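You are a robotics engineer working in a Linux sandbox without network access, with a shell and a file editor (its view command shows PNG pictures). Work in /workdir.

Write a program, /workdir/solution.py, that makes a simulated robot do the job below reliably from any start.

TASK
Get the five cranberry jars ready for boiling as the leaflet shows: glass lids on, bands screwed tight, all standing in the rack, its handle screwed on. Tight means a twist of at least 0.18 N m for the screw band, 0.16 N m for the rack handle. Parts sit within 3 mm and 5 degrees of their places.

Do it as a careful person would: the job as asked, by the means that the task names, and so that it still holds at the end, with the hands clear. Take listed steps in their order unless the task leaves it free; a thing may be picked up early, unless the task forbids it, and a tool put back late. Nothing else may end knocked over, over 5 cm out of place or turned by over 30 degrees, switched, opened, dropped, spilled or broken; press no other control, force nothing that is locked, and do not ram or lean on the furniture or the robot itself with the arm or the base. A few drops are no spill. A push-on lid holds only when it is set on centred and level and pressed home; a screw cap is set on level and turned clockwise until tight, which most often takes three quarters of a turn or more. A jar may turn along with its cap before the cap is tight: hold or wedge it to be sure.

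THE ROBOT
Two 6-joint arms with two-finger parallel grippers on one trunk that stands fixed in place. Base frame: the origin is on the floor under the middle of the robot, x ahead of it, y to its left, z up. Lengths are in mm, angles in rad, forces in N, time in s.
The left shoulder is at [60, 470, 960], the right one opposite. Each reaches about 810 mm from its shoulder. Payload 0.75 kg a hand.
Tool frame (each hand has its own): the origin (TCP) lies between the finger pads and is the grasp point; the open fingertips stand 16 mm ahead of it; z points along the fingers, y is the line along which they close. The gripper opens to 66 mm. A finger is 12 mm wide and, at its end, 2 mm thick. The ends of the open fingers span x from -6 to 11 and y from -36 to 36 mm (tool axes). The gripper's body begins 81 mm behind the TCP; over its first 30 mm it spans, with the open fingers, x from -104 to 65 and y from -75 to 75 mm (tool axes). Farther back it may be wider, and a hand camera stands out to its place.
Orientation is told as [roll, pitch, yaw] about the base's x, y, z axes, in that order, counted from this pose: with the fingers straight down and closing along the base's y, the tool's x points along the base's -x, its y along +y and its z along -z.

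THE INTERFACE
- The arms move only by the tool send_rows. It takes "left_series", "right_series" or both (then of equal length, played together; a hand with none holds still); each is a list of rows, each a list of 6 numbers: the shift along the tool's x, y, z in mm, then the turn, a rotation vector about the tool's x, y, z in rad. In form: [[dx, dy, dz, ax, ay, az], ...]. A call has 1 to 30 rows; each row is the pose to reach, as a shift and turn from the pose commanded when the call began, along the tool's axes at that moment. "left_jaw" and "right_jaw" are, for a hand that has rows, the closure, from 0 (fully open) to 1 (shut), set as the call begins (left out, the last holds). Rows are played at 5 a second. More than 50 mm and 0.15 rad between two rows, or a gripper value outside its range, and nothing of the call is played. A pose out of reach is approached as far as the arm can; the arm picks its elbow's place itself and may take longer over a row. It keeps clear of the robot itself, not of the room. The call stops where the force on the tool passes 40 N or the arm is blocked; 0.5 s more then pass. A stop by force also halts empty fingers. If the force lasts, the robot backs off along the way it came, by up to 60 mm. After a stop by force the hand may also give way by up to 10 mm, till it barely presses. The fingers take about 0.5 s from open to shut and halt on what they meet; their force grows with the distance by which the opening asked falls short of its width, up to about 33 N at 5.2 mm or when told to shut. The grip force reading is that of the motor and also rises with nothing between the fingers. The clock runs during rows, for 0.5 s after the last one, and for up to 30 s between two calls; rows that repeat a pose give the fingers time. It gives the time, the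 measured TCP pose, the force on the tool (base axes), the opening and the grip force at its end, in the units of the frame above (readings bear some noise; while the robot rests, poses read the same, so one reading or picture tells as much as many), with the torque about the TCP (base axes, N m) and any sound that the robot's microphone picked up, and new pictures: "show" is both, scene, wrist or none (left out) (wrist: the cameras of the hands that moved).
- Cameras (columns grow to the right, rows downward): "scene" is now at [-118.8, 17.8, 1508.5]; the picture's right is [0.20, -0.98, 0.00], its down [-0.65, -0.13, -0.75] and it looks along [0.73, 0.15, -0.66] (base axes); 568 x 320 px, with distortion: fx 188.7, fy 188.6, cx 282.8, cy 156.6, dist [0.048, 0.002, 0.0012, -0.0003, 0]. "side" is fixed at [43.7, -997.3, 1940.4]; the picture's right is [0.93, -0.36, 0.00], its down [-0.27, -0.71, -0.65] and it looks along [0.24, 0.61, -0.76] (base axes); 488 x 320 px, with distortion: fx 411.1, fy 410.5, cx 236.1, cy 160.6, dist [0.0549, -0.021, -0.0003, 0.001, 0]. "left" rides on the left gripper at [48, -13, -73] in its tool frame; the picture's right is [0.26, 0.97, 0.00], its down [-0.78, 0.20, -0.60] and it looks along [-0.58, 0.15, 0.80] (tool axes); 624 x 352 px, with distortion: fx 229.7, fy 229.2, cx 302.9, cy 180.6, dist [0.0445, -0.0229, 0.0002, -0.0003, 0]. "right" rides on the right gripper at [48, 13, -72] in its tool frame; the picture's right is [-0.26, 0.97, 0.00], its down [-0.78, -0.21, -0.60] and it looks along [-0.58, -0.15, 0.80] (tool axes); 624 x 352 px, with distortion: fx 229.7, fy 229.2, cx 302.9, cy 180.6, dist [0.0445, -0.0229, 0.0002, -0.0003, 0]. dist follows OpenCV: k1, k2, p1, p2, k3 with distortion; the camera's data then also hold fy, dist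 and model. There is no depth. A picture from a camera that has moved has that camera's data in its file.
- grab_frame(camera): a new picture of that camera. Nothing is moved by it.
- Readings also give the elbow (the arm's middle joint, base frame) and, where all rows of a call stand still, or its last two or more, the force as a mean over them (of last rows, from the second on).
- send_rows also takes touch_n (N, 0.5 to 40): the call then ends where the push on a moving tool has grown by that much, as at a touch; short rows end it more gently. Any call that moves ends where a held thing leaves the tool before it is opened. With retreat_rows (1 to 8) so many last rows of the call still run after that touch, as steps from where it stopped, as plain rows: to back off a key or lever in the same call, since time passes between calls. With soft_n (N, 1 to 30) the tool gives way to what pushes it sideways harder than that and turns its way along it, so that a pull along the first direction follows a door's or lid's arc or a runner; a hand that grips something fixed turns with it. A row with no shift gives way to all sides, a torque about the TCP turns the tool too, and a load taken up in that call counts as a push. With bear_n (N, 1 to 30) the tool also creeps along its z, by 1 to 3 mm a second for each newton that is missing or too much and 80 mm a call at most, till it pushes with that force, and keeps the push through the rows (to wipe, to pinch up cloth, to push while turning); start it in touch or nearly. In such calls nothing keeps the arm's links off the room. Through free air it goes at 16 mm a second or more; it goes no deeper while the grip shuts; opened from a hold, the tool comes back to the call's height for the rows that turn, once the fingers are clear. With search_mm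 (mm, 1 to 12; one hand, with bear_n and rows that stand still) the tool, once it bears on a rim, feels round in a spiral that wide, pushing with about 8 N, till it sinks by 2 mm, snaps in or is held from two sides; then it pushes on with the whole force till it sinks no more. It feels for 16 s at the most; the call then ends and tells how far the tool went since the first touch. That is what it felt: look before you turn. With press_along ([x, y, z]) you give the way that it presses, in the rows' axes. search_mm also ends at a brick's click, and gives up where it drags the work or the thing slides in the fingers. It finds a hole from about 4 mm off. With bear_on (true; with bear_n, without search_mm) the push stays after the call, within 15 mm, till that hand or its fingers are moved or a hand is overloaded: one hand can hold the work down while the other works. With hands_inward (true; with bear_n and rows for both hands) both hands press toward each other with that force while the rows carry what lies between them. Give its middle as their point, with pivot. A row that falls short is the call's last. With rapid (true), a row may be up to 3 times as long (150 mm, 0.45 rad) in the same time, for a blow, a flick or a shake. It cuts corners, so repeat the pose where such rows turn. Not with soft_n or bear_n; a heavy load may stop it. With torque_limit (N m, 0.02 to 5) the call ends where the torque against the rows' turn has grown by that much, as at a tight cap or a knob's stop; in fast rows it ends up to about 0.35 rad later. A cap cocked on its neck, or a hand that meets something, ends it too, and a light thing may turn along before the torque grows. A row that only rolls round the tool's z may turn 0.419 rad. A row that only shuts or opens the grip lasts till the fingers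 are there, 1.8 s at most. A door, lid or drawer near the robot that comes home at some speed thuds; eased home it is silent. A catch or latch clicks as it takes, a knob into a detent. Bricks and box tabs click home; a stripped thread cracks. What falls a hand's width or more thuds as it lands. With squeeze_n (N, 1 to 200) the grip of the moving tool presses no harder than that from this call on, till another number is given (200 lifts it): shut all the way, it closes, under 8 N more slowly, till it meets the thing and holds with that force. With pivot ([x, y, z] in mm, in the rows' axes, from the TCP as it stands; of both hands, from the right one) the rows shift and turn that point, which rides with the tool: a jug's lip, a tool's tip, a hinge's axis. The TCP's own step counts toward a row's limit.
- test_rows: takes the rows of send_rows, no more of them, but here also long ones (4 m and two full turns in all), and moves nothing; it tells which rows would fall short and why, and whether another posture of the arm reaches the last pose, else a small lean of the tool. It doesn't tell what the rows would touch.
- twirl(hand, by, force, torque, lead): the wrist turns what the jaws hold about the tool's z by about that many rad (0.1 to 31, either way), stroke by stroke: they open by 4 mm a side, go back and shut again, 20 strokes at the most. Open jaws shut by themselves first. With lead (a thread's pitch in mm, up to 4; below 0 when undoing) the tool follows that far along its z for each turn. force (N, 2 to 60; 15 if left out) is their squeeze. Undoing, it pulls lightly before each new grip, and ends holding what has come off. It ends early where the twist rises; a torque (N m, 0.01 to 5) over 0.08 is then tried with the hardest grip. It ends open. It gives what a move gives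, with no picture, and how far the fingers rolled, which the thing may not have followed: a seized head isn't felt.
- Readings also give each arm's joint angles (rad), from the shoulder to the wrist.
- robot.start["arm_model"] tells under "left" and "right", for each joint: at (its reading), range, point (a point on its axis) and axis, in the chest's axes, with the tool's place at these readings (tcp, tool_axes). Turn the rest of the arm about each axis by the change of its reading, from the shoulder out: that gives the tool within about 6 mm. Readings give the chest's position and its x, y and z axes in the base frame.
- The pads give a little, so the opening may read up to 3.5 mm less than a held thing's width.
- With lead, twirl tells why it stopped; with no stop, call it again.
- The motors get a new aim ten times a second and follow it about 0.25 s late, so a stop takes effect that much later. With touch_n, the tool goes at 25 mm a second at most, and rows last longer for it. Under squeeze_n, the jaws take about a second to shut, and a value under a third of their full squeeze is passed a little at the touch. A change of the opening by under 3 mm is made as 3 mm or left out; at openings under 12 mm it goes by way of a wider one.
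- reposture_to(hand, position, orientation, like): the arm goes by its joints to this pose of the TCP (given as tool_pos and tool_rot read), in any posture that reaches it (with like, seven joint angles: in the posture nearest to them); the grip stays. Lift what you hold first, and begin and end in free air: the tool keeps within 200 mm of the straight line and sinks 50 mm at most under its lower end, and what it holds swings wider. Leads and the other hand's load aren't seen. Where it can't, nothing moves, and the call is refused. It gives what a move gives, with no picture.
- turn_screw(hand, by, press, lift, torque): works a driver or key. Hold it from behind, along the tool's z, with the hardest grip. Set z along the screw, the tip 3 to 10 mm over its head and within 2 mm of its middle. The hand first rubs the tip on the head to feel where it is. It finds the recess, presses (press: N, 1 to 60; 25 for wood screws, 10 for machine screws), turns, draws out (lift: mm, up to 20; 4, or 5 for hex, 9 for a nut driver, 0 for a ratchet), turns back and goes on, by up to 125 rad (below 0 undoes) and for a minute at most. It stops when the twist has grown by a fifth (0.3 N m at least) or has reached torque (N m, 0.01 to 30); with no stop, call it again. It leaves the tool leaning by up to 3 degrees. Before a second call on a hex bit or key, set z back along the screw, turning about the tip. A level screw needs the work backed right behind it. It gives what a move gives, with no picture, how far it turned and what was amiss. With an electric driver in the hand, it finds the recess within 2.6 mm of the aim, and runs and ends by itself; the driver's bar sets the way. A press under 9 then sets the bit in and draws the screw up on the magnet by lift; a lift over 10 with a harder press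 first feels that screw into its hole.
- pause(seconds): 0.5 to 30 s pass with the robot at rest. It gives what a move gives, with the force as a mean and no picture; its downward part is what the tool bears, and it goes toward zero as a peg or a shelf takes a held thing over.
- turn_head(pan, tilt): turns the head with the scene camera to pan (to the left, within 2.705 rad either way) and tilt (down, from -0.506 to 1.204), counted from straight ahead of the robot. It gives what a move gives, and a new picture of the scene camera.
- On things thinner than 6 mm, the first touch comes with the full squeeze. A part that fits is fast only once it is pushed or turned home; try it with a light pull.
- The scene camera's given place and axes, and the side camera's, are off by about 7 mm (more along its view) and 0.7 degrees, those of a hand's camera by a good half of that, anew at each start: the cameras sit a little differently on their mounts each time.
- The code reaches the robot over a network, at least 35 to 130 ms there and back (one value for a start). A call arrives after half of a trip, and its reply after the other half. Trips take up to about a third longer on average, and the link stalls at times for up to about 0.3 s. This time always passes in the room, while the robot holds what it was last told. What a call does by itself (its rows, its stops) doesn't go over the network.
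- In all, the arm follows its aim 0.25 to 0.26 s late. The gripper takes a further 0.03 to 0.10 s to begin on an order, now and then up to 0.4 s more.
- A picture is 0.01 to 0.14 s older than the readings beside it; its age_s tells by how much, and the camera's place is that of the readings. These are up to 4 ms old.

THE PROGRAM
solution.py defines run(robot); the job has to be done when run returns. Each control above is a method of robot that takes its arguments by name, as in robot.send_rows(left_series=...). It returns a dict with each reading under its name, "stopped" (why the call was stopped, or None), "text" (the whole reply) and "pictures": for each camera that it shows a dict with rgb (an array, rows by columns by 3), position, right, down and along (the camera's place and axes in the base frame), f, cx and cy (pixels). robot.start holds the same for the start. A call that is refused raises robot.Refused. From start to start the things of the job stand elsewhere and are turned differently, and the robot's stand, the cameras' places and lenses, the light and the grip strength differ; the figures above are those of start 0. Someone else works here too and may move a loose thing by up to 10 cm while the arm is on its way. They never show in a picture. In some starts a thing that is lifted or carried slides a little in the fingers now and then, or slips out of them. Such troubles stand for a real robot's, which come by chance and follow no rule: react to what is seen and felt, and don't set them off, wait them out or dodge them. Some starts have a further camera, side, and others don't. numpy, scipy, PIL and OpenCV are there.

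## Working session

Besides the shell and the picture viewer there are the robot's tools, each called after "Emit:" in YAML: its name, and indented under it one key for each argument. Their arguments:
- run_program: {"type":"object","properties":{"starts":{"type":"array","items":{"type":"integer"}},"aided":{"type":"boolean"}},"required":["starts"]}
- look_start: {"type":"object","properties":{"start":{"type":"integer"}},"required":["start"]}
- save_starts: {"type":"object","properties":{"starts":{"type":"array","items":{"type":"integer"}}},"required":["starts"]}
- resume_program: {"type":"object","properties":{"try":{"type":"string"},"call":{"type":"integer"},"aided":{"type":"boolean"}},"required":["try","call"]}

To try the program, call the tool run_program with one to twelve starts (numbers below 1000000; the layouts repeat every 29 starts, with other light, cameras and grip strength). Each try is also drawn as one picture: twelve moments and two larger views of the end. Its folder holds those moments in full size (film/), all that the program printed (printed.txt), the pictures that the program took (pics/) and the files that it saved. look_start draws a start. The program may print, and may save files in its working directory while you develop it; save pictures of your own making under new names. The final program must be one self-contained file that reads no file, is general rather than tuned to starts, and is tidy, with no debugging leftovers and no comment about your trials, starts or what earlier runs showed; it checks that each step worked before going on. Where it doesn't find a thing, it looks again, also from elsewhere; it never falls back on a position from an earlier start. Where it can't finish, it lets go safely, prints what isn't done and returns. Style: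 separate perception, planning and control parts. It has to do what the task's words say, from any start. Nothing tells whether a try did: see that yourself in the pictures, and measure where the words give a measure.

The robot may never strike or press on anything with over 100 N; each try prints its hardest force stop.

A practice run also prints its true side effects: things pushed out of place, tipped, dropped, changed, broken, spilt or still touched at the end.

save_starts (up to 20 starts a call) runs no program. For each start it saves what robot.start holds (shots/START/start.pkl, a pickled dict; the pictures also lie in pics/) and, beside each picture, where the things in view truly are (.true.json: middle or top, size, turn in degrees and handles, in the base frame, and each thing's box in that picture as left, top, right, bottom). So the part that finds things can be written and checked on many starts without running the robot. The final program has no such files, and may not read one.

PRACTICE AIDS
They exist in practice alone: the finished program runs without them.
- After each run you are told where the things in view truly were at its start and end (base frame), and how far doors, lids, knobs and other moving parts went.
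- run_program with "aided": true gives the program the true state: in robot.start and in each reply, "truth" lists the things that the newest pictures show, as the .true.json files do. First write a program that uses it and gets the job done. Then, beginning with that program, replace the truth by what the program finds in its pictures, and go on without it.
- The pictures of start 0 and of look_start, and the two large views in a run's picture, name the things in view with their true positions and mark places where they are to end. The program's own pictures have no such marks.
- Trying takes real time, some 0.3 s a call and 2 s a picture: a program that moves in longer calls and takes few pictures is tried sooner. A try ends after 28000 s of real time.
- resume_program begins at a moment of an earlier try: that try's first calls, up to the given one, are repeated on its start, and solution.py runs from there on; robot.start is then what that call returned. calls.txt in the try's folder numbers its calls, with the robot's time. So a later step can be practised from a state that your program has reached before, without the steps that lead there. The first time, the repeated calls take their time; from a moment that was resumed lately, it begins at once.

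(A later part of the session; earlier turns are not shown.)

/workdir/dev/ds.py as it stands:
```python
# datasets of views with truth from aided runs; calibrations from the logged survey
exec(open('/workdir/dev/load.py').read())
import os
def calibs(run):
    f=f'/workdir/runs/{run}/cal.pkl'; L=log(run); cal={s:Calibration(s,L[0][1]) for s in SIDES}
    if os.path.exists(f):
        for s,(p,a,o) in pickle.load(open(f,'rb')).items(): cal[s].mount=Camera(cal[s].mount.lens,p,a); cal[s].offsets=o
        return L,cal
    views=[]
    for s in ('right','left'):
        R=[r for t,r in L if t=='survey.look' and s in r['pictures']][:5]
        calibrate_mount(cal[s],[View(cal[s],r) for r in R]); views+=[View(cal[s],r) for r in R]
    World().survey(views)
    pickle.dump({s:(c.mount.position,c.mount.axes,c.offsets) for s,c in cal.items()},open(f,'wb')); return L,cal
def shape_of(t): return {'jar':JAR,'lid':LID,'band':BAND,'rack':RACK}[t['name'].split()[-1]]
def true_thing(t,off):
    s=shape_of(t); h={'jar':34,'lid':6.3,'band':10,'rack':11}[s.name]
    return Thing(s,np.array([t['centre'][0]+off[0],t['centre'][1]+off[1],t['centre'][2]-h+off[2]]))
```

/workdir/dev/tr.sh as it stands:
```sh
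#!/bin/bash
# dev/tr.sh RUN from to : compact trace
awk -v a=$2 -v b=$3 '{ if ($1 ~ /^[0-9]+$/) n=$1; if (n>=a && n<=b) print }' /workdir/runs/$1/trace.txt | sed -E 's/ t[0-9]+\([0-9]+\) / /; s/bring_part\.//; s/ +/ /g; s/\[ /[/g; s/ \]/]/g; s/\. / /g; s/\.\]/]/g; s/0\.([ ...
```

View /workdir/view/a.png

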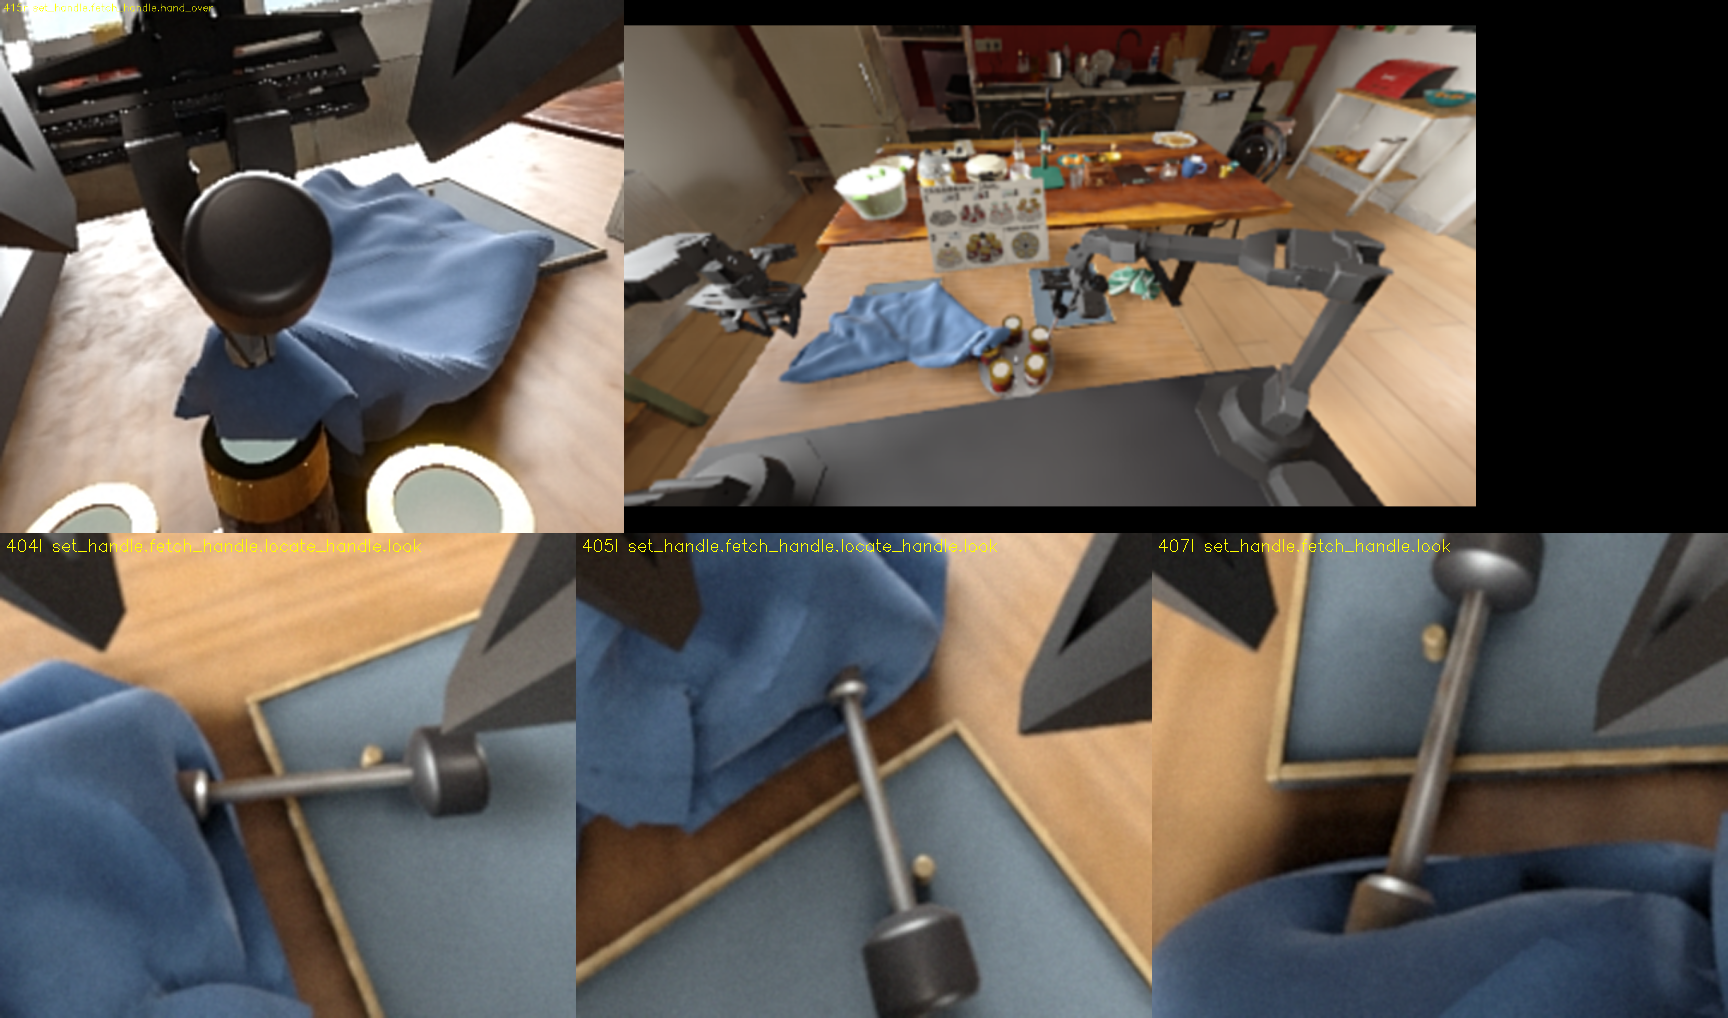

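```bash
cd /workdir; grep -n "STEP\|^!!" runs/021_start97/trace.txt | tail -22; sh dev/tr.sh 021_start97 82 125 | grep -v "^[0-9]* [lr] .*\.\(move\|grip\|lower\) " | cut -c1-170
```

```text
1:STEP 0 survey
35:STEP 12 draw_rack
52:STEP 24 bring_part 1
70:STEP 34 bring_part 1
90:STEP 45 bring_part 1
112:STEP 57 bring_part 1
143:STEP 75 bring_part 1
161:STEP 85 bring_part 2
183:!! Once more, as the lid does not sit right
187:!! Once more, as the lid is not where it was
230:!! Once more, as the seat is not seen
267:!! Once more, as the seat is not seen
304:!! Once more, as the seat is not seen
341:!! Once more, as the seat is not seen
376:!! Once more, as the lid slipped out of the fingers
377:!! Stopping, as the lid slipped out of the fingers
381:!! Not done: 5 lids to put on, 5 bands to put on, 5 bands to screw tight, 1 handle to screw on
 lower off [-0.8 1 -0.8]
 lower off [-0.8 1.2 3.9]
85 l let_go [374.4 11.4 836.2] z(-.002 .022) F [1 0 -2] Tz .05 w 66.0 PIC 
 part 4 jar [372.3 13.1 748.2] ax(.002 -.000) m.72 rel [-1.3 -0.1 0.9] 
STEP 85 bring_part 2
86 l take_arm.park [287.4 440.5 999.7] z(-.014 .005) F [1 -1 -2] Tz 0.0 w 66.0 
87 r fetch.look [549 -148.5 814.2] z(.027 .008) F [-9 -6 0] Tz .04 w 66.0 PIC 
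 measure lid [546.8 -147.2 751] ax(.000 .000) m.99 
 lower off [-2.2 -1.2 -2.7]
 lower off [-0.3 1.3 -1.1]
92 r insert.aim_at_well.look [306.9 -65.8 869.3] z(.005 .017) F [4 7 -2] Tz -.01 w 46.9 PIC 
 held lid [5.4 0 23.1] ax(-.013 .000) m.00 -> lid [5 0.1 22.7] ax(.012 .001) m.67 est [306.3 -66.9 868.1]
 part 2 jar [251.2 -47 749.2] ax(.001 .001) m.59 rel [-0.2 -0.6 1.8] 
93 r insert [253.4 -46.2 831.1] z(-.006 -.009) F [1 1 1] Tz .03 w 46.9 
 lower off [-0.9 -0.7 2.3]
96 r let_go [250.3 -45.3 867.2] z(-.025 -.014) F [0 0 -2] Tz -.03 w 65.7 PIC 
 part 2 lid [252 -45.2 806.7] ax(.011 .025) m.83 rel [0.6 1.1 -2.7] 
97 r check_part.look_for_rack.look [294.4 -14 959.7] z(.002 -.001) F [-4 -7 -2] Tz .11 w 65.7 PIC 
 rack True rack [302.9 2.9 744.5] ax(-.000 -.005) m.54 yaw81.0 
 part 2 None rel None 
!! Once more, as the lid does not sit right
98 r fetch.look [539 -229.2 807.3] z(-.002 -.002) F [1 -0 2] Tz .01 w 65.7 PIC 
 measure None 
99 r fetch.look [520.2 -236.6 921.5] z(.006 .003) F [0 1 -2] Tz -.08 w 65.7 PIC 
!! Once more, as the lid is not where it was
100 r fetch.look [609.8 -149 805.1] z(.299 .176) F [-7 -5 2] Tz .06 w 65.7 PIC 
 measure lid [625.4 -142.8 751] ax(.000 .000) m.88 
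 lower off [0.3 0.4 -0.6]
104 r set_aside [319.1 -210.1 786] z(.340 -.132) F [1 0 2] Tz .02 w 47.9 
 lower off [-0.3 0.8 1.5]
108 r set_aside.let_go [302.2 -203.5 798.7] z(.330 -.146) F [-0 -1 -4] Tz -.01 w 65.7 PIC 
109 r fetch.look [314.1 -210.1 800.7] z(.001 -.004) F [-3 -2 1] Tz -.03 w 65.7 PIC 
 measure lid [317.4 -211.1 745] ax(.000 .000) m.99 
 lower off [-0 -1.1 -0.6]
113 r insert.aim_at_well.look [307.2 -71 867.9] z(.007 .010) F [-3 -4 -0] Tz -.05 w 47.5 PIC 
 held lid [3.3 0 23.3] ax(-.010 .000) m.00 -> lid [3.4 0 22.9] ax(.027 .003) m.88 est [307.2 -70.8 866.6]
 part 2 None rel None 
114 r insert.aim_at_well.look_for_rack.look [296.7 -14.1 957.3] z(-.002 -.002) F [-3 -7 -2] Tz .06 w 47.5 PIC 
 rack True rack [303.2 2.3 743.6] ax(-.002 -.003) m.53 yaw81.0 
 part 2 None rel None 
115 r insert.aim_at_well.look [307.4 -64.4 868.1] z(-.017 -.025) F [3 6 -1] Tz -.09 w 47.5 PIC 
 held lid [3.4 0 22.9] ax(.027 .003) m.88 -> lid [3.4 -0 22.9] ax(.028 .004) m.70 est [307.5 -64.3 866.8]
 part 2 None rel None 
116 r insert.aim_at_well.look_for_rack.look [294.8 -14.9 957.7] z(-.001 .001) F [-3 -7 -2] Tz .04 w 47.5 PIC 
 rack True rack [303.3 2.3 743.6] ax(-.001 -.003) m.53 yaw81.0 
 part 2 None rel None 
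117 r insert.aim_at_well.look [307.4 -67.2 866.8] z(-.014 -.024) F [3 5 -2] Tz -.07 w 47.5 PIC 
 held lid [3.4 -0 22.9] ax(.028 .004) m.70 -> lid [3.7 -0.1 22.5] ax(.023 .004) m.75 est [307.4 -67.3 865.9]
 part 2 None rel None 
118 r insert.aim_at_well.look_for_rack.look [294.8 -13.7 960.8] z(.004 -.002) F [-3 -7 -2] Tz 0.0 w 47.5 PIC 
 rack True rack [303.5 2.5 743.6] ax(-.000 -.004) m.53 yaw80.9 
 part 2 None rel None 
119 r insert.aim_at_well.look [308.8 -63.2 866.8] z(-.015 -.020) F [3 6 -1] Tz -.04 w 47.5 PIC 
 held lid [3.7 -0.1 22.5] ax(.023 .004) m.75 -> lid [3.5 -0.1 22.8] ax(.028 .005) m.59 est [308.9 -63.2 865.6]
 part 2 None rel None 
120 r insert.aim_at_well.look_for_rack.look [296.7 -16.1 959.2] z(-.003 -.003) F [-4 -8 -2] Tz .07 w 47.5 PIC 
 rack True rack [303.3 2.4 743.8] ax(-.001 -.004) m.53 yaw81.0 
 part 2 None rel None 
!! Once more, as the seat is not seen
121 r free_hands.set_aside [313.6 -207.9 783.4] z(-.020 -.011) F [0 0 1] Tz 0.0 w 47.5 
 lower off [1.1 -0.5 3.2]
125 r free_hands.set_aside.let_go [317.9 -208.8 802] z(-.019 -.019) F [-1 -0 -2] Tz -.06 w 66.0 PIC 
```

```bash
cd /workdir && python3 dev/lp.py 021_start97 96 97 113 114 -c 2 -s 1.2
```

```text
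(no output)
```

View /workdir/view/a.png

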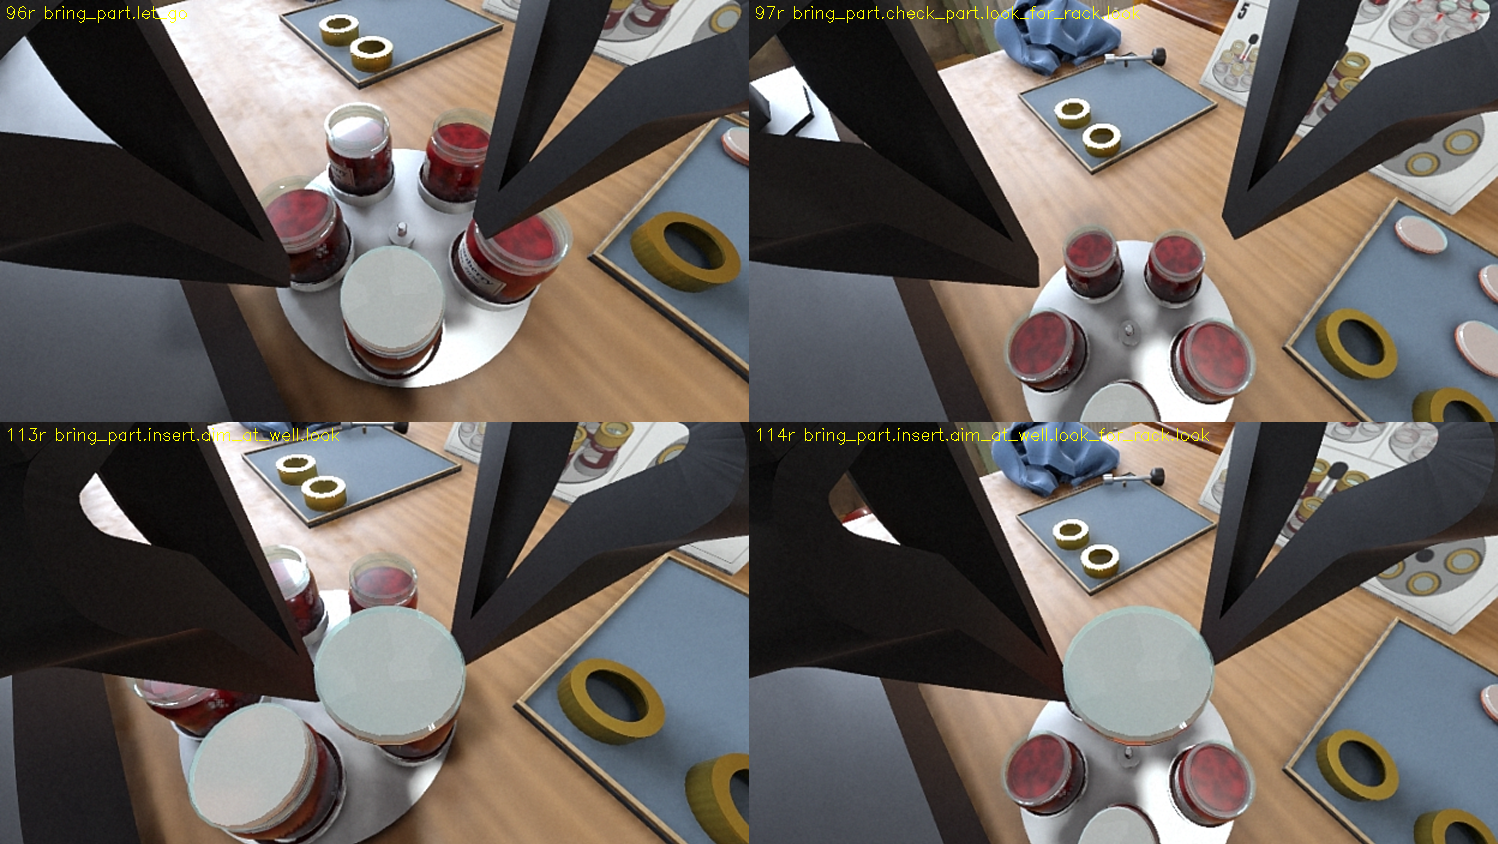

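```bash
cd /workdir && cat dev/sv.py dev/load.py | head -70; for k in lid band jar; do python3 dev/ins.py $k 021_start87 021_start91 021_start92 021_start93 021_start94 021_start95 021_start96 | cut -c1-200 | awk 'NR<=40'; done | head -130
```

```text
"""helpers: states of a run"""
exec(open('/workdir/dev/ds.py').read())
SH={s.name:s for s in (JAR,LID,BAND,RACK,HANDLE)}
def _thing(p): return None if p is None else Thing(SH[p[0]],np.array(p[1]),np.array(p[2]),p[3],tuple(p[4]))
class Run:
    def __init__(s,run):
        s.name=run; s.L=log(run); s.S=pickle.load(open(f'/workdir/runs/{run}/states.pkl','rb')); last=s.S[max(s.S)]; s.cal={}
        for h,a in last['arms'].items():
            c=Calibration.__new__(Calibration); c.side,c.offsets,c.mount=h,np.array(a['o']),Camera(tuple(np.array(x) for x in a['lens']),np.array(a['p']),np.array(a['R'])); s.cal[h]=c
    def view(s,i): r=s.L[i][1]; h=[k for k in r['pictures'] if k in SIDES][0]; return View(s.cal[h],r)
    def world(s,i):
        st=s.S[max(k for k in s.S if k<i)]; w=World(); w.loose,w.rack,w.handle=[_thing(t) for t in st['loose']],_thing(st['rack']),_thing(st['handle']); return w
def sheet(ims,c=2,out='/workdir/view/a.png'):
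    while len(ims)%c: ims.append(ims[0]*0)
    cv2.imwrite(out,np.vstack([np.hstack(ims[i:i+c]) for i in range(0,len(ims),c)]))
import glob,pickle,sys,time,json
for _f in sorted(glob.glob('/workdir/src/*.py')): exec(compile(open(_f).read(),_f,'exec'))
sys.path.insert(0,'/workdir/dev'); from mont import mont
np.set_printoptions(suppress=True,precision=2,linewidth=200)
def log(run):
    L=pickle.load(open(f'/workdir/runs/{run}/log.pkl','rb')); last={}; out=[]
    for e in L: last={**last,'pictures':{},**e[-1]}; out.append((e[0],last))
    return out
def truths(r):
    S={'jar':JAR,'lid':LID,'band':BAND,'rack':RACK}; o=[]
    for t in r['truth']:
        s=S[t['name'].split()[-1]]; h={'jar':34,'lid':6.3,'band':10,'rack':11}[s.name]; z=t['centre'][2]-h
        z=min((745,751,749,z),key=lambda v:abs(v-z) if v!=z else .6)
        o.append(Thing(s,np.array([*t['centre'][:2],z],float),yaw=np.radians(t['yaw']+90),match=t['tilt']))
    return o
def draw(view,things,S=2,cam=None,im=None,col=(0,255,0),text=True):
    cam=cam or view.camera; H,W=view.strength.shape
    if im is None: im=cv2.resize(view.colour[::-1,::-1,::-1].astype(np.uint8),None,fx=S,fy=S,interpolation=cv2.INTER_CUBIC)
    f=lambda u:(np.array([W-1,H-1])-u+.5)*S-.5
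    for t in things:
        if t is None: continue
        for u in f(cam.project(outline(t,cam.position)[0])):
            if abs(u).max()<5000: cv2.circle(im,tuple(np.round(u*8).astype(int).tolist()),6,col,-1,cv2.LINE_AA,3)
        u=f(cam.project(t.at(t.shape.height)))
        if text and abs(u).max()<5000: cv2.putText(im,'%s%.2f'%(t.shape.name[0],t.match),(int(u[0])-15,int(u[1])),0,.4,(0,255,255),1)
    return im
021_start87
 90r grip 60.8 held 24.8->25.7 ax-0.12 | jar (263 -40) 49.1 m0.59 | 19.1(3) open 18.0 | lid (263 -39) 6.7 m0.89 | | rack (318 10) 43.7 m0.52 | | lid (264 -38) 8.7 m0.89 |
 100r grip 59.8 held 23.9->22.6 ax0.04 | jar (346 -56) 48.3 m0.58 | 17.4(5) open 17.4 | lid (346 -57) 10.1 m0.88 |
 126r grip 54.6 held 24.8->25.9 ax-0.04 | jar (256 44) 47.4 m0.53 | 18.6(1) open 18.2 | lid (256 45) 8.2 m0.71 |
 145r grip 53.2 held 23.4->24.8 ax-0.09 | jar (388 18) 47.9 m0.60 | 18.0(3) open 17.9 | lid (388 18) 9.0 m0.62 |
 154r grip 59.9 held 23.9->24.2 ax-0.18 | jar (334 80) 47.5 m0.54 | 16.3(3) open 16.5 | lid (334 81) 6.7 m0.81 | | rack (317 9) 43.9 m0.62 | | lid (333 81) 7.9 m0.84 |
021_start91
 82r grip 59.6 held 23.4->24.8 ax-0.17 | jar (258 -47) 50.1 m0.62 | 20.2(5) open 20.1 | lid (258 -47) 9.8 m0.66 |
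 91r grip 59.2 held 23.4->23.4 ax0.03 | jar (342 -60) 49.7 m0.52 | 19.5(6) open 19.4 | lid (342 -59) 11.5 m0.71 |
 110r grip 52.2 held 22.4->23.6 ax-0.03 | jar (244 35) 50.0 m0.63 | 18.6(4) open 18.6 | lid (244 34) 10.5 m0.65 |
 120r grip 56.4 held 20.6->21.8 ax-0.06 | jar (379 17) 49.7 m0.55 | 18.4(5) open 18.6 | lid (379 17) 10.7 m0.73 |
 129r grip 61.8 held 25.4->25.8 ax-0.22 | jar (319 75) 49.7 m0.62 | 22.7(5) open 22.6 | lid (318 75) 10.3 m0.79 |
021_start92
 82r grip 57.4 held 21.6->21.8 ax-0.03 | jar (264 -50) 51.9 m0.42 | 20.0(7) open 13.5 | lid (263 -50) 10.1 m0.69 |
 101r grip 54.1 held 24.3->24.8 ax-0.01 | jar (347 -61) 52.2 m0.50 | 20.8(4) open 19.5 | lid (347 -61) 10.5 m0.72 |
 110r grip 58.1 held 22.0->23.6 ax-0.17 | jar (249 34) 51.6 m0.54 | 20.6(5) open 14.8 | lid (250 34) 10.3 m0.78 |
 119r grip 60.9 held 25.1->26.1 ax-0.07 | jar (384 15) 52.2 m0.58 | 22.8(5) open 17.9 | lid (384 15) 9.9 m0.76 |
 128r grip 61.8 held 25.7->27.2 ax-0.19 | jar (322 75) 51.5 m0.49 | 24.3(3) open 19.1 | lid (323 76) 10.1 m0.78 |
021_start93
 109r grip 60.3 held 24.2->24.4 ax-0.10 | jar (259 -52) 50.0 m0.53 | 20.2(3) open 18.1 | lid (260 -50) 9.0 m0.64 |
 118r grip 60.6 held 24.8->25.3 ax0.03 | jar (344 -62) 50.3 m0.43 | 20.8(4) open 15.7 | lid (341 -63) 10.6 m0.99 |
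 136r grip 53.2 held 23.4->23.5 ax-0.02 | jar (242 30) 49.1 m0.65 | 17.9(5) open 13.4 | lid (243 30) 8.8 m0.55 |
 145r grip 60.7 held 24.8->24.9 ax-0.05 | jar (378 13) 50.7 m0.56 | 20.0(3) open 16.1 | lid (377 14) 10.1 m0.76 |
 167r grip 54.4 held 24.4->25.3 ax-0.14 | jar (315 72) 49.1 m0.60 | 19.8(4) open 15.4 | lid (314 73) 9.5 m0.84 |
021_start94
 81r grip 60.6 held 24.8->24.4 ax0.00 | jar (262 -45) 50.0 m0.57 | 20.2(7) open 17.3 | lid (262 -44) 10.9 m0.72 |
 90r grip 60.3 held 24.5->24.4 ax-0.00 | jar (344 -62) 50.1 m0.57 | 20.3(4) open 16.9 | lid (344 -62) 10.9 m0.78 |
 108r grip 53.5 held 23.7->23.7 ax-0.00 | jar (252 37) 49.9 m0.63 | 19.1(3) open 17.7 | lid (253 38) 10.3 m0.75 |
 117r grip 58.7 held 23.0->24.2 ax-0.06 | jar (386 12) 50.0 m0.57 | 19.7(1) open 18.1 | lid (384 12) 10.5 m0.69 |
 127r grip 62.3 held 26.1->26.7 ax-0.15 | jar (328 75) 49.8 m0.59 | 21.8(5) open 18.4 | lid (327 74) 10.5 m0.80 |
021_start95
 82r grip 59.4 held 23.3->24.7 ax-0.19 | jar (251 -37) 49.3 m0.61 | 19.7(4) open 17.5 | lid (251 -36) 10.4 m0.67 |
 92r grip 56.4 held 20.6->20.6 ax-0.00 | jar (330 -62) 49.6 m0.53 | 17.8(11) open 11.3 | lid (329 -61) 10.0 m0.67 |
 110r grip 54.0 held 24.2->24.5 ax-0.01 | jar (248 47) 49.3 m0.62 | 19.5(6) open 15.6 | lid (248 46) 9.7 m0.73 |
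 129r grip 53.5 held 23.7->24.1 ax0.00 | jar (378 8) 49.5 m0.56 | 19.2(4) open 15.4 | lid (378 9) 10.0 m0.62 |
 138r grip 59.1 held 23.2->23.9 ax-0.14 | jar (328 74) 48.6 m0.57 | 18.7(5) open 16.3 | lid (329 74) 10.2 m0.78 |
021_start96
 83r grip 58.2 held 22.4->22.6 ax-0.14 | jar (250 -38) 49.9 m0.54 | 19.0(5) open 15.5 | lid (251 -35) 9.2 m0.79 |
 92r grip 59.0 held 23.2->23.2 ax-0.01 | jar (332 -59) 49.8 m0.46 | 20.9(7) 20.7(4) open 16.2 | lid (331 -60) 12.4 m0.77 |
 111r grip 53.5 held 23.7->23.8 ax-0.02 | jar (244 45) 49.5 m0.48 | 19.1(3) open 16.3 | lid (243 44) 11.2 m0.66 |
021_start87
 164r grip 56.1 held 20.3->19.2 ax-0.00 | lid (263 -40) 9.3 m0.57 | 16.9(2) 14.9(6) open 14.9 | band (263 -39) 9.7 m0.80 |
 174r grip 56.1 held 20.2->18.8 ax0.01 | lid (348 -56) 9.9 m0.38 | 16.9(1) 15.0(6) open 10.1 | band (346 -56) 10.4 m0.83 |
 184r grip 55.8 held 20.0->17.6 ax0.01 | lid (257 46) 9.0 m0.54 | 16.2(2) 15.0(7) 15.0(7) open 15.1 | band (257 47) 11.9 m0.78 | | rack (318 10) 44.6 m0.57 | | band (258 48) 12.2 m0.78 |
 197l grip 55.3 held 19.5->18.7 ax-0.00 | lid (334 81) 10.7 m0.69 | 16.4(2) 15.3(7) open 15.4 | band (335 80) 11.0 m0.67 |
 207l grip 55.5 held 19.7->18.9 ax-0.01 | lid (388 18) 11.1 m0.77 | 18.7(2) 15.3(5) open 14.3 | band (388 18) 11.0 m0.70 |
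021_start91
 138r grip 57.9 held 22.1->20.6 ax-0.02 | lid (258 -47) 10.4 m0.48 | 18.5(5) 18.5(9) 18.5(9) open 18.4 | band (258 -48) 12.2 m0.74 |
 149r grip 56.8 held 21.0->19.9 ax-0.01 | lid (342 -59) 11.1 m0.61 | 17.8(4) 17.5(8) 17.4(7) open 17.5 | band (342 -59) 12.6 m0.80 |
 160r grip 54.5 held 18.7->17.3 ax-0.00 | lid (244 36) 10.0 m0.59 | 15.7(4) 15.6(9) 15.5(10) open 15.5 | band (243 35) 12.3 m0.77 |
 172l grip 57.2 held 21.4->21.6 ax0.01 | lid (318 74) 10.4 m0.46 | 18.6(2) 17.6(9) open 14.0 | band (317 74) 11.3 m0.71 |
 182l grip 57.1 held 21.3->20.6 ax-0.00 | lid (378 16) 10.6 m0.61 | 18.9(1) 16.5(5) open 15.5 | band (378 16) 11.0 m0.73 |
021_start92
 137r grip 57.1 held 21.3->18.0 ax-0.03 | lid (262 -48) 10.5 m0.89 | 21.3(9)^ 21.5(9)^ 21.3(10)^
         145r grip 57.1 held 18.0->17.1 ax-0.05 | lid (263 -45) 11.0 m0.82 | 21.3(11)^ 19.4(7) 19.4(12) 19.1(13)^ 24.4(10)^
         155r grip 57.1 held 17.1->17.1 ax-0.05 | lid (263 -45) 11.4 m0.67 | 26.5(15)^ 27.1(14)^ 20.0(5) 15.0(8) 14.9(9) open 9.2 | band (263 -49) 14.4 m0.79 |
 171r grip 56.6 held 20.8->18.0 ax-0.03 | lid (345 -59) 11.8 m0.63 | 22.4(9)^ 22.2(9)^ 22.5(8)^
         179r grip 56.6 held 18.0->17.6 ax-0.06 | lid (346 -57) 11.7 m0.69 | 21.0(8)^ 22.3(7)^ 19.1(6) 18.7(9) 18.8(10)^
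         189r grip 56.6 held 17.6->15.4 ax-0.26 | lid (345 -56) 11.7 m0.47 | 27.4(15)^ 27.2(14)^ 20.0(8)^
         197r grip 56.6 held 15.4->14.6 ax-0.34 | lid (346 -54) 11.8 m0.56 | 19.1(8) 16.8(10) 16.7(11)^ 16.4(5) 16.9(8) 16.8(10) open 10.2 | band (347 -60) 13.7 m0.76 | | rack (310 2) 47.4 m0.66 | | b
 213r grip 55.6 held 19.7->17.3 ax-0.01 | lid (248 36) 12.8 m0.79 | 20.5(6) 18.7(8) 18.1(8)^ 18.0(4) 17.9(10) 18.0(4) open 12.7 | band (248 34) 15.1 m0.77 |
 229l grip 56.6 held 20.8->19.3 ax-0.01 | lid (319 80) 11.2 m0.58 | 18.5(2) 16.3(6) open 12.1 | band (318 77) 11.4 m0.75 |
 239l grip 55.4 held 19.6->18.1 ax-0.00 | lid (380 17) 11.4 m0.74 | 15.1(2) open 12.6 | band (378 18) 11.9 m0.78 |
021_start93
 176r grip 57.4 held 21.6->21.1 ax-0.01 | lid (261 -52) 13.1 m0.58 | 21.3(1) 17.6(4) open 15.3 | band (260 -51) 11.4 m0.76 |
 186r grip 56.4 held 20.6->19.8 ax-0.00 | lid (344 -63) 12.9 m0.36 | 18.3(2) 16.6(7) open 13.6 | band (341 -62) 11.5 m0.75 |
 197l grip 56.4 held 20.6->20.5 ax0.00 | lid (316 76) 12.5 m0.63 | 18.9(2) 18.6(8) 18.5(8) open 13.4 | band (316 75) 12.6 m0.77 |
 209r grip 58.4 held 22.2->21.2 ax-0.17 | lid (244 27) 12.5 m0.58 | 22.6(3) 22.4(8) 17.9(3) open 16.5 | band (243 29) 10.6 m0.67 |
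 223l grip 51.8 held 22.0->21.3 ax-0.03 | lid (379 17) 13.1 m0.64 | 24.1(6) 19.7(6) 19.7(5) open 18.4 | band (380 16) 13.1 m0.78 |
021_start94
 136r grip 55.7 held 19.9->18.1 ax-0.01 | lid (263 -43) 12.3 m0.49 | 16.6(1) 16.2(10) 16.2(8) open 11.1 | band (261 -44) 11.8 m0.74 |
 147r grip 56.8 held 21.0->19.4 ax-0.00 | lid (346 -66) 11.9 m0.42 | 19.3(4) 16.2(5) open 11.9 | band (344 -60) 12.2 m0.79 | | rack (314 4) 45.6 m0.68 | | band (344 -61) 12.4 m0.77 |
 159l grip 57.2 held 21.4->20.2 ax0.00 | lid (252 39) 11.7 m0.79 | 19.7(3) 17.7(7) open 13.0 | band (252 38) 11.8 m0.77 |
 170r grip 57.1 held 21.2->19.8 ax-0.04 | lid (385 11) 10.6 m0.65 | 21.8(1) 18.6(2) 18.3(2) open 17.8 | band (384 11) 11.8 m0.77 |
 182l grip 56.3 held 20.5->19.5 ax-0.01 | lid (327 76) 11.1 m0.58 | 17.0(4) 16.9(10) 16.7(9) open 10.0 | band (327 75) 11.7 m0.81 |
021_start95
 147r grip 57.4 held 21.6->20.3 ax-0.01 | lid (252 -36) 11.2 m0.45 | 17.3(4) open 16.4 | band (251 -36) 12.0 m0.73 |
 156r grip 55.2 held 19.3->18.2 ax-0.01 | lid (330 -61) 11.3 m0.56 | 16.2(1) 15.3(6) open 11.2 | band (330 -61) 11.5 m0.78 |
 166r grip 57.5 held 21.7->20.5 ax-0.02 | lid (249 47) 10.6 m0.65 | 17.6(1) 17.0(7) open 9.0 | band (249 47) 10.9 m0.78 |
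 177l grip 56.9 held 21.1->20.8 ax-0.01 | lid (330 73) 10.8 m0.77 | 18.3(2) 18.0(8) open 12.3 | band (328 72) 11.6 m0.77 |
021_start87
 29l grip 88.3 held 52.5->53.9 ax-0.00 | rack (317 10) 44.4 m0.46 | 95.6(0) 88.4(7) open 88.2 | jar (264 -38) 49.5 m0.70 |
 39l grip 90.2 held 54.1->52.9 ax-0.09 | rack (317 9) 44.1 m0.51 | 93.2(-1) 88.0(8) 88.0(4) open 88.1 | jar (349 -57) 48.3 m0.52 |
 51l grip 89.3 held 53.5->52.0 ax-0.02 | rack (317 10) 45.9 m0.56 | 96.4(-0) 86.5(6) open 86.7 | jar (256 46) 49.6 m0.66 |
 61l grip 86.3 held 50.5->49.0 ax0.01 | rack (318 10) 45.4 m0.43 | 92.3(-1) 84.0(5) open 84.1 | jar (389 18) 49.3 m0.67 |
 71l grip 88.5 held 52.7->51.6 ax-0.00 | rack (318 11) 45.8 m0.47 | 95.1(1) 86.2(7) open 86.2 | jar (333 79) 49.6 m0.61 |
021_start91
 29l grip 88.9 held 53.1->52.2 ax-0.00 | rack (307 3) 44.1 m0.48 | 92.6(-1) 85.7(6) open 81.2 | jar (258 -47) 48.8 m0.73 |
 40l grip 90.3 held 54.3->53.2 ax-0.07 | rack (308 2) 43.9 m0.56 | 95.0(0) 87.2(6) open 84.4 | jar (243 34) 49.1 m0.67 |
 50l grip 89.0 held 53.1->51.6 ax-0.08 | rack (307 3) 44.5 m0.54 | 95.0(0) 85.6(5) open 83.9 | jar (341 -60) 48.3 m0.60 |
 61l grip 87.3 held 51.5->50.1 ax-0.01 | rack (308 3) 44.2 m0.51 | 92.0(0) 83.9(5) open 83.3 | jar (378 16) 49.4 m0.63 |
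 71l grip 88.8 held 53.0->51.8 ax0.01 | rack (309 3) 44.2 m0.49 | 93.9(-0) 85.7(8) open 82.1 | jar (318 73) 49.0 m0.69 |
021_start92
 29l grip 88.6 held 52.8->56.3 ax-0.00 | rack (309 6) 44.6 m0.50 | 98.1(0) 90.6(5) open 89.4 | jar (259 -45) 49.7 m0.75 |
 39l grip 86.9 held 51.0->48.8 ax-0.06 | rack (309 6) 45.5 m0.58 | 91.9(1) 83.2(6) open 80.1 | jar (245 39) 49.8 m0.60 |
 49l grip 87.9 held 52.2->49.9 ax-0.07 | rack (309 5) 44.1 m0.53 | 93.3(-0) 84.2(5) open 84.2 | jar (342 -58) 49.9 m0.70 |
 59l grip 86.3 held 50.6->51.3 ax-0.04 | rack (310 5) 45.7 m0.55 | 94.3(0) 86.2(6) open 85.1 | jar (380 18) 50.3 m0.68 |
 69l grip 88.2 held 52.4->50.4 ax0.00 | rack (310 6) 46.3 m0.57 | 94.5(-0) 85.3(6) open 84.0 | jar (321 79) 49.0 m0.56 |
021_start93
 50l grip 87.5 held 51.7->51.2 ax0.00 | rack (308 3) 45.4 m0.46 | 91.2(-1) 87.9(12) 87.9(13) open 83.2 | jar (259 -49) 51.9 m0.71 |
 62l grip 90.3 held 54.1->53.9 ax-0.12 | rack (308 4) 46.6 m0.59 | 0.0(0) 90.7(7) open 88.1 | jar (242 33) 51.6 m0.71 |
 73l grip 90.4 held 54.5->54.4 ax-0.09 | rack (308 2) 45.6 m0.60 | 96.5(-1) 91.4(7) 91.5(8) open 86.2 | jar (342 -59) 51.3 m0.70 |
 85l grip 87.7 held 51.9->52.3 ax-0.04 | rack (308 3) 47.2 m0.51 | 94.6(-0) 88.5(4) open 85.7 | jar (378 17) 51.2 m0.76 |
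 98l grip 87.2 held 51.4->52.3 ax-0.01 | rack (309 3) 47.2 m0.53 | 95.8(-0) 88.2(7) open 84.3 | jar (317 75) 50.0 m0.49 |
021_start94
 29l grip 85.7 held 49.9->48.6 ax0.01 | rack (313 4) 45.5 m0.48 | 89.5(-1) 84.0(5) open 80.0 | jar (260 -45) 50.4 m0.73 |
 39l grip 88.1 held 51.8->50.2 ax-0.15 | rack (313 4) 46.2 m0.63 | 94.7(-0) 85.6(8) open 82.8 | jar (251 38) 50.9 m0.67 |
 49l grip 89.6 held 53.3->51.7 ax-0.11 | rack (313 3) 45.1 m0.52 | 97.9(1) 88.0(2) 87.6(4) open 85.2 | jar (343 -60) 50.5 m0.69 |
 60l grip 89.4 held 53.5->52.2 ax-0.05 | rack (314 4) 45.8 m0.65 | 0.2(3) 87.7(6) open 87.6 | jar (384 13) 50.5 m0.73 |
 70l grip 86.8 held 51.0->49.4 ax0.01 | rack (314 4) 46.4 m0.52 | 95.5(-0) 84.5(5) open 82.9 | jar (326 75) 50.2 m0.66 |
021_start95
 29l grip 88.7 held 52.8->52.2 ax0.00 | rack (307 5) 44.4 m0.52 | 94.6(0) 87.3(4) 87.3(7) open 85.4 | jar (250 -38) 50.0 m0.70 |
 41l grip 90.5 held 54.6->53.7 ax-0.09 | rack (306 6) 45.7 m0.62 | 96.0(-2) 89.4(-1) open 89.4 | jar (329 -62) 50.1 m0.65 |
 51l grip 85.5 held 49.7->49.0 ax-0.10 | rack (307 4) 45.6 m0.56 | 92.8(0) 84.1(8) open 80.7 | jar (248 45) 50.3 m0.65 |
 61l grip 89.3 held 53.5->52.5 ax-0.04 | rack (308 5) 45.3 m0.53 | 93.8(-0) 87.4(6) open 84.2 | jar (381 5) 48.9 m0.52 |
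 71l grip 88.6 held 52.7->51.7 ax0.00 | rack (308 4) 45.1 m0.45 | 94.8(-0) 86.3(5) open 83.7 | jar (328 71) 50.2 m0.69 |
021_start96
 29l grip 88.1 held 52.3->51.3 ax-0.00 | rack (306 5) 43.7 m0.46 | 90.3(-0) 84.4(6) open 84.5 | jar (251 -42) 48.9 m0.73 |
 39l grip 90.3 held 54.4->52.9 ax-0.08 | rack (304 3) 45.8 m0.64 | 94.2(0) 86.7(2) open 87.6 | jar (333 -61) 48.5 m0.70 |
 50l grip 89.5 held 53.2->51.6 ax-0.16 | rack (306 5) 45.1 m0.61 | 95.5(-0) 86.2(3) open 86.3 | jar (245 42) 49.2 m0.75 |
```

```bash
cd /workdir; grep -n "STEP\|^!!" runs/021_start96/trace.txt | tail -9; awk '/STEP [0-9]+ set_handle/{f=1} f' runs/021_start96/trace.txt | grep -v "^[0-9]* [lr] .*\.\(move\|grip\|lower\|park\) " | sed -E 's/ t[0-9]+\([0-9]+\) / /; s/set_handle.fetch_handle\.//; s/ +/ /g; s/ z\(.*PIC/ PIC/' | cut -c1-110 | head -40; grep -A18 SURVEY runs/021_start96/trace.txt | grep handle
```

```text
472:STEP 294 tighten_band 3
515:STEP 329 tighten_band 4
560:STEP 366 set_handle
611:!! Once more, as the handle was not found
661:!! Once more, as the handle was not found
706:!! Once more, as the handle was not found
714:!! Once more, as the handle is not where it was
788:STEP 511 tighten_handle right
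832:!! Done: five closed jars stand in the rack, and its handle is on.
STEP 366 set_handle
369 l locate_handle.views_around.look n16 tip [539.6 523.7 962.2] PIC 
 handle handle [679.3 417.7 765.9] ax(-0.519 0.855) m0.44
370 l locate_handle.look n9 tip [641. 473.6 885. ] PIC 
371 l locate_handle.look n16 tip [639.6 448.7 884.7] PIC 
 handle None
372 l locate_handle.views_around.look n14 tip [406.7 208.9 962. ] PIC 
 handle None
373 l locate_handle.views_around.look n7 tip [420. 40.5 937.6] PIC 
 handle None
374 l locate_handle.views_around.look n11 tip [376.3 -0.1 966.9] PIC 
 handle handle [521. 242.5 759.5] ax(-0.997 -0.050) m0.46
375 l locate_handle.look n14 tip [464.7 259.3 881.3] PIC 
376 l locate_handle.look n15 tip [454.5 236.1 881.4] PIC 
 handle None
377 l locate_handle.views_around.look n6 tip [387.9 287.4 992.6] PIC 
 handle None
378 l locate_handle.views_around.look n11 tip [235.1 341.5 959.3] PIC 
 handle None
379 l locate_handle.views_around.look n9 tip [238.3 118.1 962.5] PIC 
 handle None
381 r locate_handle.views_around.look n18 tip [ 538.2 -407.4 955.9] PIC 
 handle None
382 r locate_handle.views_around.look n15 tip [ 405.6 -210.1 965.9] PIC 
 handle None
383 r locate_handle.views_around.look n7 tip [416.7 -41.9 936.7] PIC 
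 handle handle [439.2 231.5 763.8] ax(0.998 -0.049) m0.44
385 l locate_handle.look n15 tip [481. 244.5 883.4] PIC 
386 l locate_handle.look n15 tip [472.5 226.2 883.9] PIC 
 handle None
388 r locate_handle.views_around.look n15 tip [378.5 1.9 968.8] PIC 
 handle handle [523.2 243.1 757.4] ax(-0.996 -0.048) m0.45
390 l locate_handle.look n15 tip [469.3 258.2 885.8] PIC 
391 l locate_handle.look n15 tip [456.7 238.3 881.5] PIC 
 handle None
393 r locate_handle.views_around.look n10 tip [ 388.6 -170.2 999. ] PIC 
 handle None
394 r locate_handle.views_around.look n8 tip [ 236.1 -338.3 957.6] PIC 
 handle handle [ 398. -204.2 758. ] ax(-0.055 0.995) m0.48
395 r locate_handle.look n9 tip [ 378.8 -157. 884.3] PIC 
```

```bash
cd /workdir && grep -n "STEP\|^!!" runs/021_start93/trace.txt | head -14;  sh dev/tr.sh 021_start93 12 48 | cut -c1-150
```

```text
1:STEP 0 survey
34:STEP 12 draw_rack
43:!! Once more, as the fingers did not get round the thing
54:!! Once more, as the fingers did not get round the thing
65:!! Once more, as the fingers did not get round the thing
84:STEP 45 bring_part 1
104:STEP 56 bring_part 1
124:STEP 67 bring_part 1
146:STEP 79 bring_part 1
165:STEP 90 bring_part 1
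189:STEP 103 bring_part 2
206:STEP 113 bring_part 2
222:STEP 122 bring_part 2
250:STEP 140 bring_part 2
12 l survey.look [389.1 288 991.9] z(-.002 .002) F [4 -2 1] Tz .09 w 65.9 PIC 
 mount left [53.7 -13.5 -79.6] .93
 handle handle [633.4 455.2 747.6] ax(.005 .014) m.64
 SURVEY [('right', array([3., 1., -2., -32., 1., -35])), ('left', array([29., 6., -6., -64., -49., 65]))] 
 lid [537.8 -92.9 751] ax(.000 .000) m.00 
 band [450.8 -92.8 751] ax(.000 .000) m.00 
 lid [625.4 -93.4 751] ax(.000 .000) m.00 
 band [449.4 -264.9 751] ax(.000 .000) m.00 
 lid [545.5 -259.8 751] ax(.000 .000) m.00 
 lid [624.8 -179.2 751] ax(.000 .000) m.00 
 lid [470.2 -191 751] ax(.000 .000) m.00 
 jar [543 286.3 751] ax(.000 .000) m.00 
 band [637.7 -264.6 751] ax(.000 .000) m.00 
 band [454.4 285.3 751] ax(.000 .000) m.00 
 jar [543.6 457.2 751] ax(.000 .000) m.00 
 jar [543.6 371.6 751] ax(.000 .000) m.00 
 jar [630.2 286.5 751] ax(.000 .000) m.00 
 jar [631.8 371.2 751] ax(.000 .000) m.00 
 rack [572.9 68.7 744.3] ax(.002 -.002) m.61 yaw68.8 
 handle [633.4 455.2 747.6] ax(.005 .014) m.64
STEP 12 draw_rack
13 l draw_rack.look [555.1 84 816.7] z(.262 -.204) F [-7 5 1] Tz .05 w 65.9 PIC 
 rack True rack [573.3 70.9 746.1] ax(.009 .004) m.45 yaw68.9 
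14 l draw_rack.take.move [572.4 68.7 755.2] z(.252 -.198) F [-9 6 1] Tz .05 w 46.1 
15 l draw_rack.take.lower [574.8 69.4 752.3] z(.260 -.192) F [-5 3 2] Tz .01 w 46.1 
 lower off [1.5 -1.6 3.8]
16 l draw_rack.take.lower [573.9 71.1 752.3] z(.254 -.183) F [-9 7 6] Tz -.02 w 46.1 
 lower off [0.6 0.2 3.8]
17 l draw_rack.take.move [555.8 83.1 819.4] z(.264 -.208) F [8 -5 -2] Tz -.03 w 46.1 
!! Once more, as the fingers did not get round the thing
18 l free_hands.grip [555.6 84.2 819.4] z(.270 -.207) F [6 -4 -2] Tz -.08 w 65.9 
19 l free_hands.look [542.9 95.7 921.3] z(.206 -.155) F [0 -0 -3] Tz .07 w 65.9 PIC 
20 l draw_rack.look [554.8 83.5 811.6] z(.244 -.190) F [1 -1 2] Tz .02 w 65.9 PIC 
 rack True rack [574.3 70.5 744.7] ax(.004 .005) m.45 yaw69.0 
21 l draw_rack.take.move [573.1 69.4 752.5] z(.261 -.202) F [-8 5 0] Tz -.04 w 46.1 
22 l draw_rack.take.lower [575 69 752.1] z(.270 -.204) F [-6 4 4] Tz -.06 w 46.1 
 lower off [0.7 -1.5 3.6]
23 l draw_rack.take.lower [575.3 68.9 752.1] z(.271 -.206) F [-3 2 3] Tz -0.1 w 46.1 
 lower off [1 -1.7 3.6]
24 l draw_rack.take.move [556.1 83.9 814.9] z(.252 -.195) F [8 -5 -2] Tz -.08 w 46.1 
!! Once more, as the fingers did not get round the thing
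25 l free_hands.grip [554.8 84.8 814.6] z(.247 -.190) F [3 -2 -2] Tz -.01 w 65.9 
26 l free_hands.look [542.1 95.4 918.6] z(.202 -.157) F [0 -0 -2] Tz .02 w 65.9 PIC 
27 l draw_rack.look [554.7 84.1 812.6] z(.257 -.203) F [2 -1 2] Tz -.01 w 65.9 PIC 
 rack True rack [574.4 70.5 744.9] ax(.005 .006) m.46 yaw69.0 
28 l draw_rack.take.move [572.9 69.5 751.9] z(.265 -.207) F [-8 6 1] Tz -.05 w 46.1 
29 l draw_rack.take.lower [575.8 69.2 752.3] z(.275 -.206) F [-5 3 3] Tz -.06 w 46.1 
 lower off [1.4 -1.3 3.8]
30 l draw_rack.take.lower [575.4 69.6 752.3] z(.274 -.204) F [0 -1 3] Tz -.06 w 46.1 
 lower off [1 -0.9 3.8]
31 l draw_rack.take.move [557.4 84.1 816.3] z(.266 -.202) F [8 -5 -1] Tz .03 w 46.1 
!! Once more, as the fingers did not get round the thing
32 l free_hands.grip [555.8 83.4 816] z(.259 -.207) F [8 -6 -2] Tz .04 w 65.9 
33 l free_hands.look [541.9 94.9 922] z(.199 -.161) F [2 -1 -2] Tz -.05 w 65.9 PIC 
34 l draw_rack.look [555.5 83.8 811.7] z(.256 -.202) F [1 -1 3] Tz -.06 w 65.9 PIC 
 rack True rack [574.5 70.7 744.8] ax(.004 .005) m.47 yaw69.1 
35 l draw_rack.take.move [574.5 70.8 751.9] z(.261 -.201) F [-9 5 4] Tz -.03 w 46.1 
36 l draw_rack.take.lower [575.9 69.5 751.8] z(.265 -.206) F [-4 3 3] Tz -.04 w 46.1 
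 lower off [1.4 -1.2 3.3]
37 l draw_rack.take.lower [576 69.6 751.8] z(.264 -.207) F [-2 1 5] Tz .04 w 46.1 
 lower off [1.5 -1.1 3.3]
38 l draw_rack.take.grip [575.9 69.3 751.7] z(.265 -.209) F [-4 2 5] Tz .08 w 21.4 
39 l draw_rack.move [316.8 70.3 752.1] z(.022 -.017) F [8 -5 -2] Tz -.21 w 21.0 
40 l draw_rack.move [320.1 15.3 752] z(.015 -.004) F [-2 13 10] Tz -.09 w 21.0 
41 l draw_rack.move [309.2 4.2 751.9] z(.020 -.003) F [3 8 7] Tz -.13 w 21.0 
42 l draw_rack.relax [309.2 3.2 752] z(.021 -.004) F [-1 -1 -1] Tz -.11 w 21.0 
43 l draw_rack.let_go.grip [309.6 2.8 752] z(.022 -.006) F [2 -3 -2] Tz 0.0 w 46.1 
44 l draw_rack.let_go [310.9 3.2 801.7] z(.026 -.008) F [-0 0 -3] Tz -.03 w 46.1 PIC 
45 l draw_rack.look_for_rack.look [300.5 21.2 958.8] z(.004 -.001) F [0 -0 -3] Tz .07 w 65.9 PIC 
 rack True rack [306.9 2.8 747.1] ax(.002 -.001) m.39 yaw77.6 
STEP 45 bring_part 1
46 l fetch.look [542.8 286.5 836.5] z(-.001 -.001) F [-7 2 -0] Tz -.03 w 65.9 PIC 
 measure jar [544.4 286.4 751] ax(.000 .000) m.63 
47 l fetch.pick_up.take.move [544.5 285.7 793.1] z(.001 -.000) F [1 0 2] Tz -.04 w 65.9 
48 l fetch.pick_up.take.lower [543.2 286.7 787.5] z(-.008 .006) F [-2 1 2] Tz .02 w 65.9 
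 lower off [-1.2 0.3 -1.5]
```

```bash
cd /workdir; awk '/STEP [0-9]+ set_handle/{f=1} f' runs/021_start96/trace.txt | grep -B1 "handle handle\|^!!" | sed -E 's/ t[0-9]+\([0-9]+\) / /; s/set_handle.fetch_handle\.//; s/ +/ /g; s/ z\(.*PIC/ PIC/' | cut -c1-110 | tail -22; python3 dev/lp.py 021_start96 369 370 371 374 -c 2 -s 1.2
```

```text
450 r locate_handle.views_around.look n8 tip [ 236.4 -339. 958.1] PIC 
 handle handle [ 398. -204.7 758.2] ax(-0.047 0.995) m0.45
--
 handle None
!! Once more, as the handle was not found
--
455 l locate_handle.views_around.look n16 tip [542.1 524.3 967.6] PIC 
 handle handle [678.3 417.5 765.2] ax(-0.511 0.859) m0.44
--
457 l locate_handle.look n15 tip [638.6 449.9 880.5] PIC 
 handle handle [681.4 420.3 751. ] ax(-0.536 0.837) m0.41
458 l look n16 tip [654. 458.8 798.8] PIC 
!! Once more, as the handle is not where it was
--
462 l locate_handle.views_around.look n24 tip [539.4 524.4 959. ] PIC 
 handle handle [679.3 418.5 763.6] ax(-0.522 0.852) m0.44
--
464 l locate_handle.look n16 tip [640.5 447.8 882.2] PIC 
 handle handle [679.4 417.4 763.5] ax(-0.519 0.855) m0.39
--
548 l leave.grip n2 tip [ 282.3 440.6 1004.2] z(-0.015 -0.002) q6 -0.01 F [-0. -0. -0.] Tz 0.04 w 65.7 
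!! Done: five closed jars stand in the rack, and its handle is on.
```

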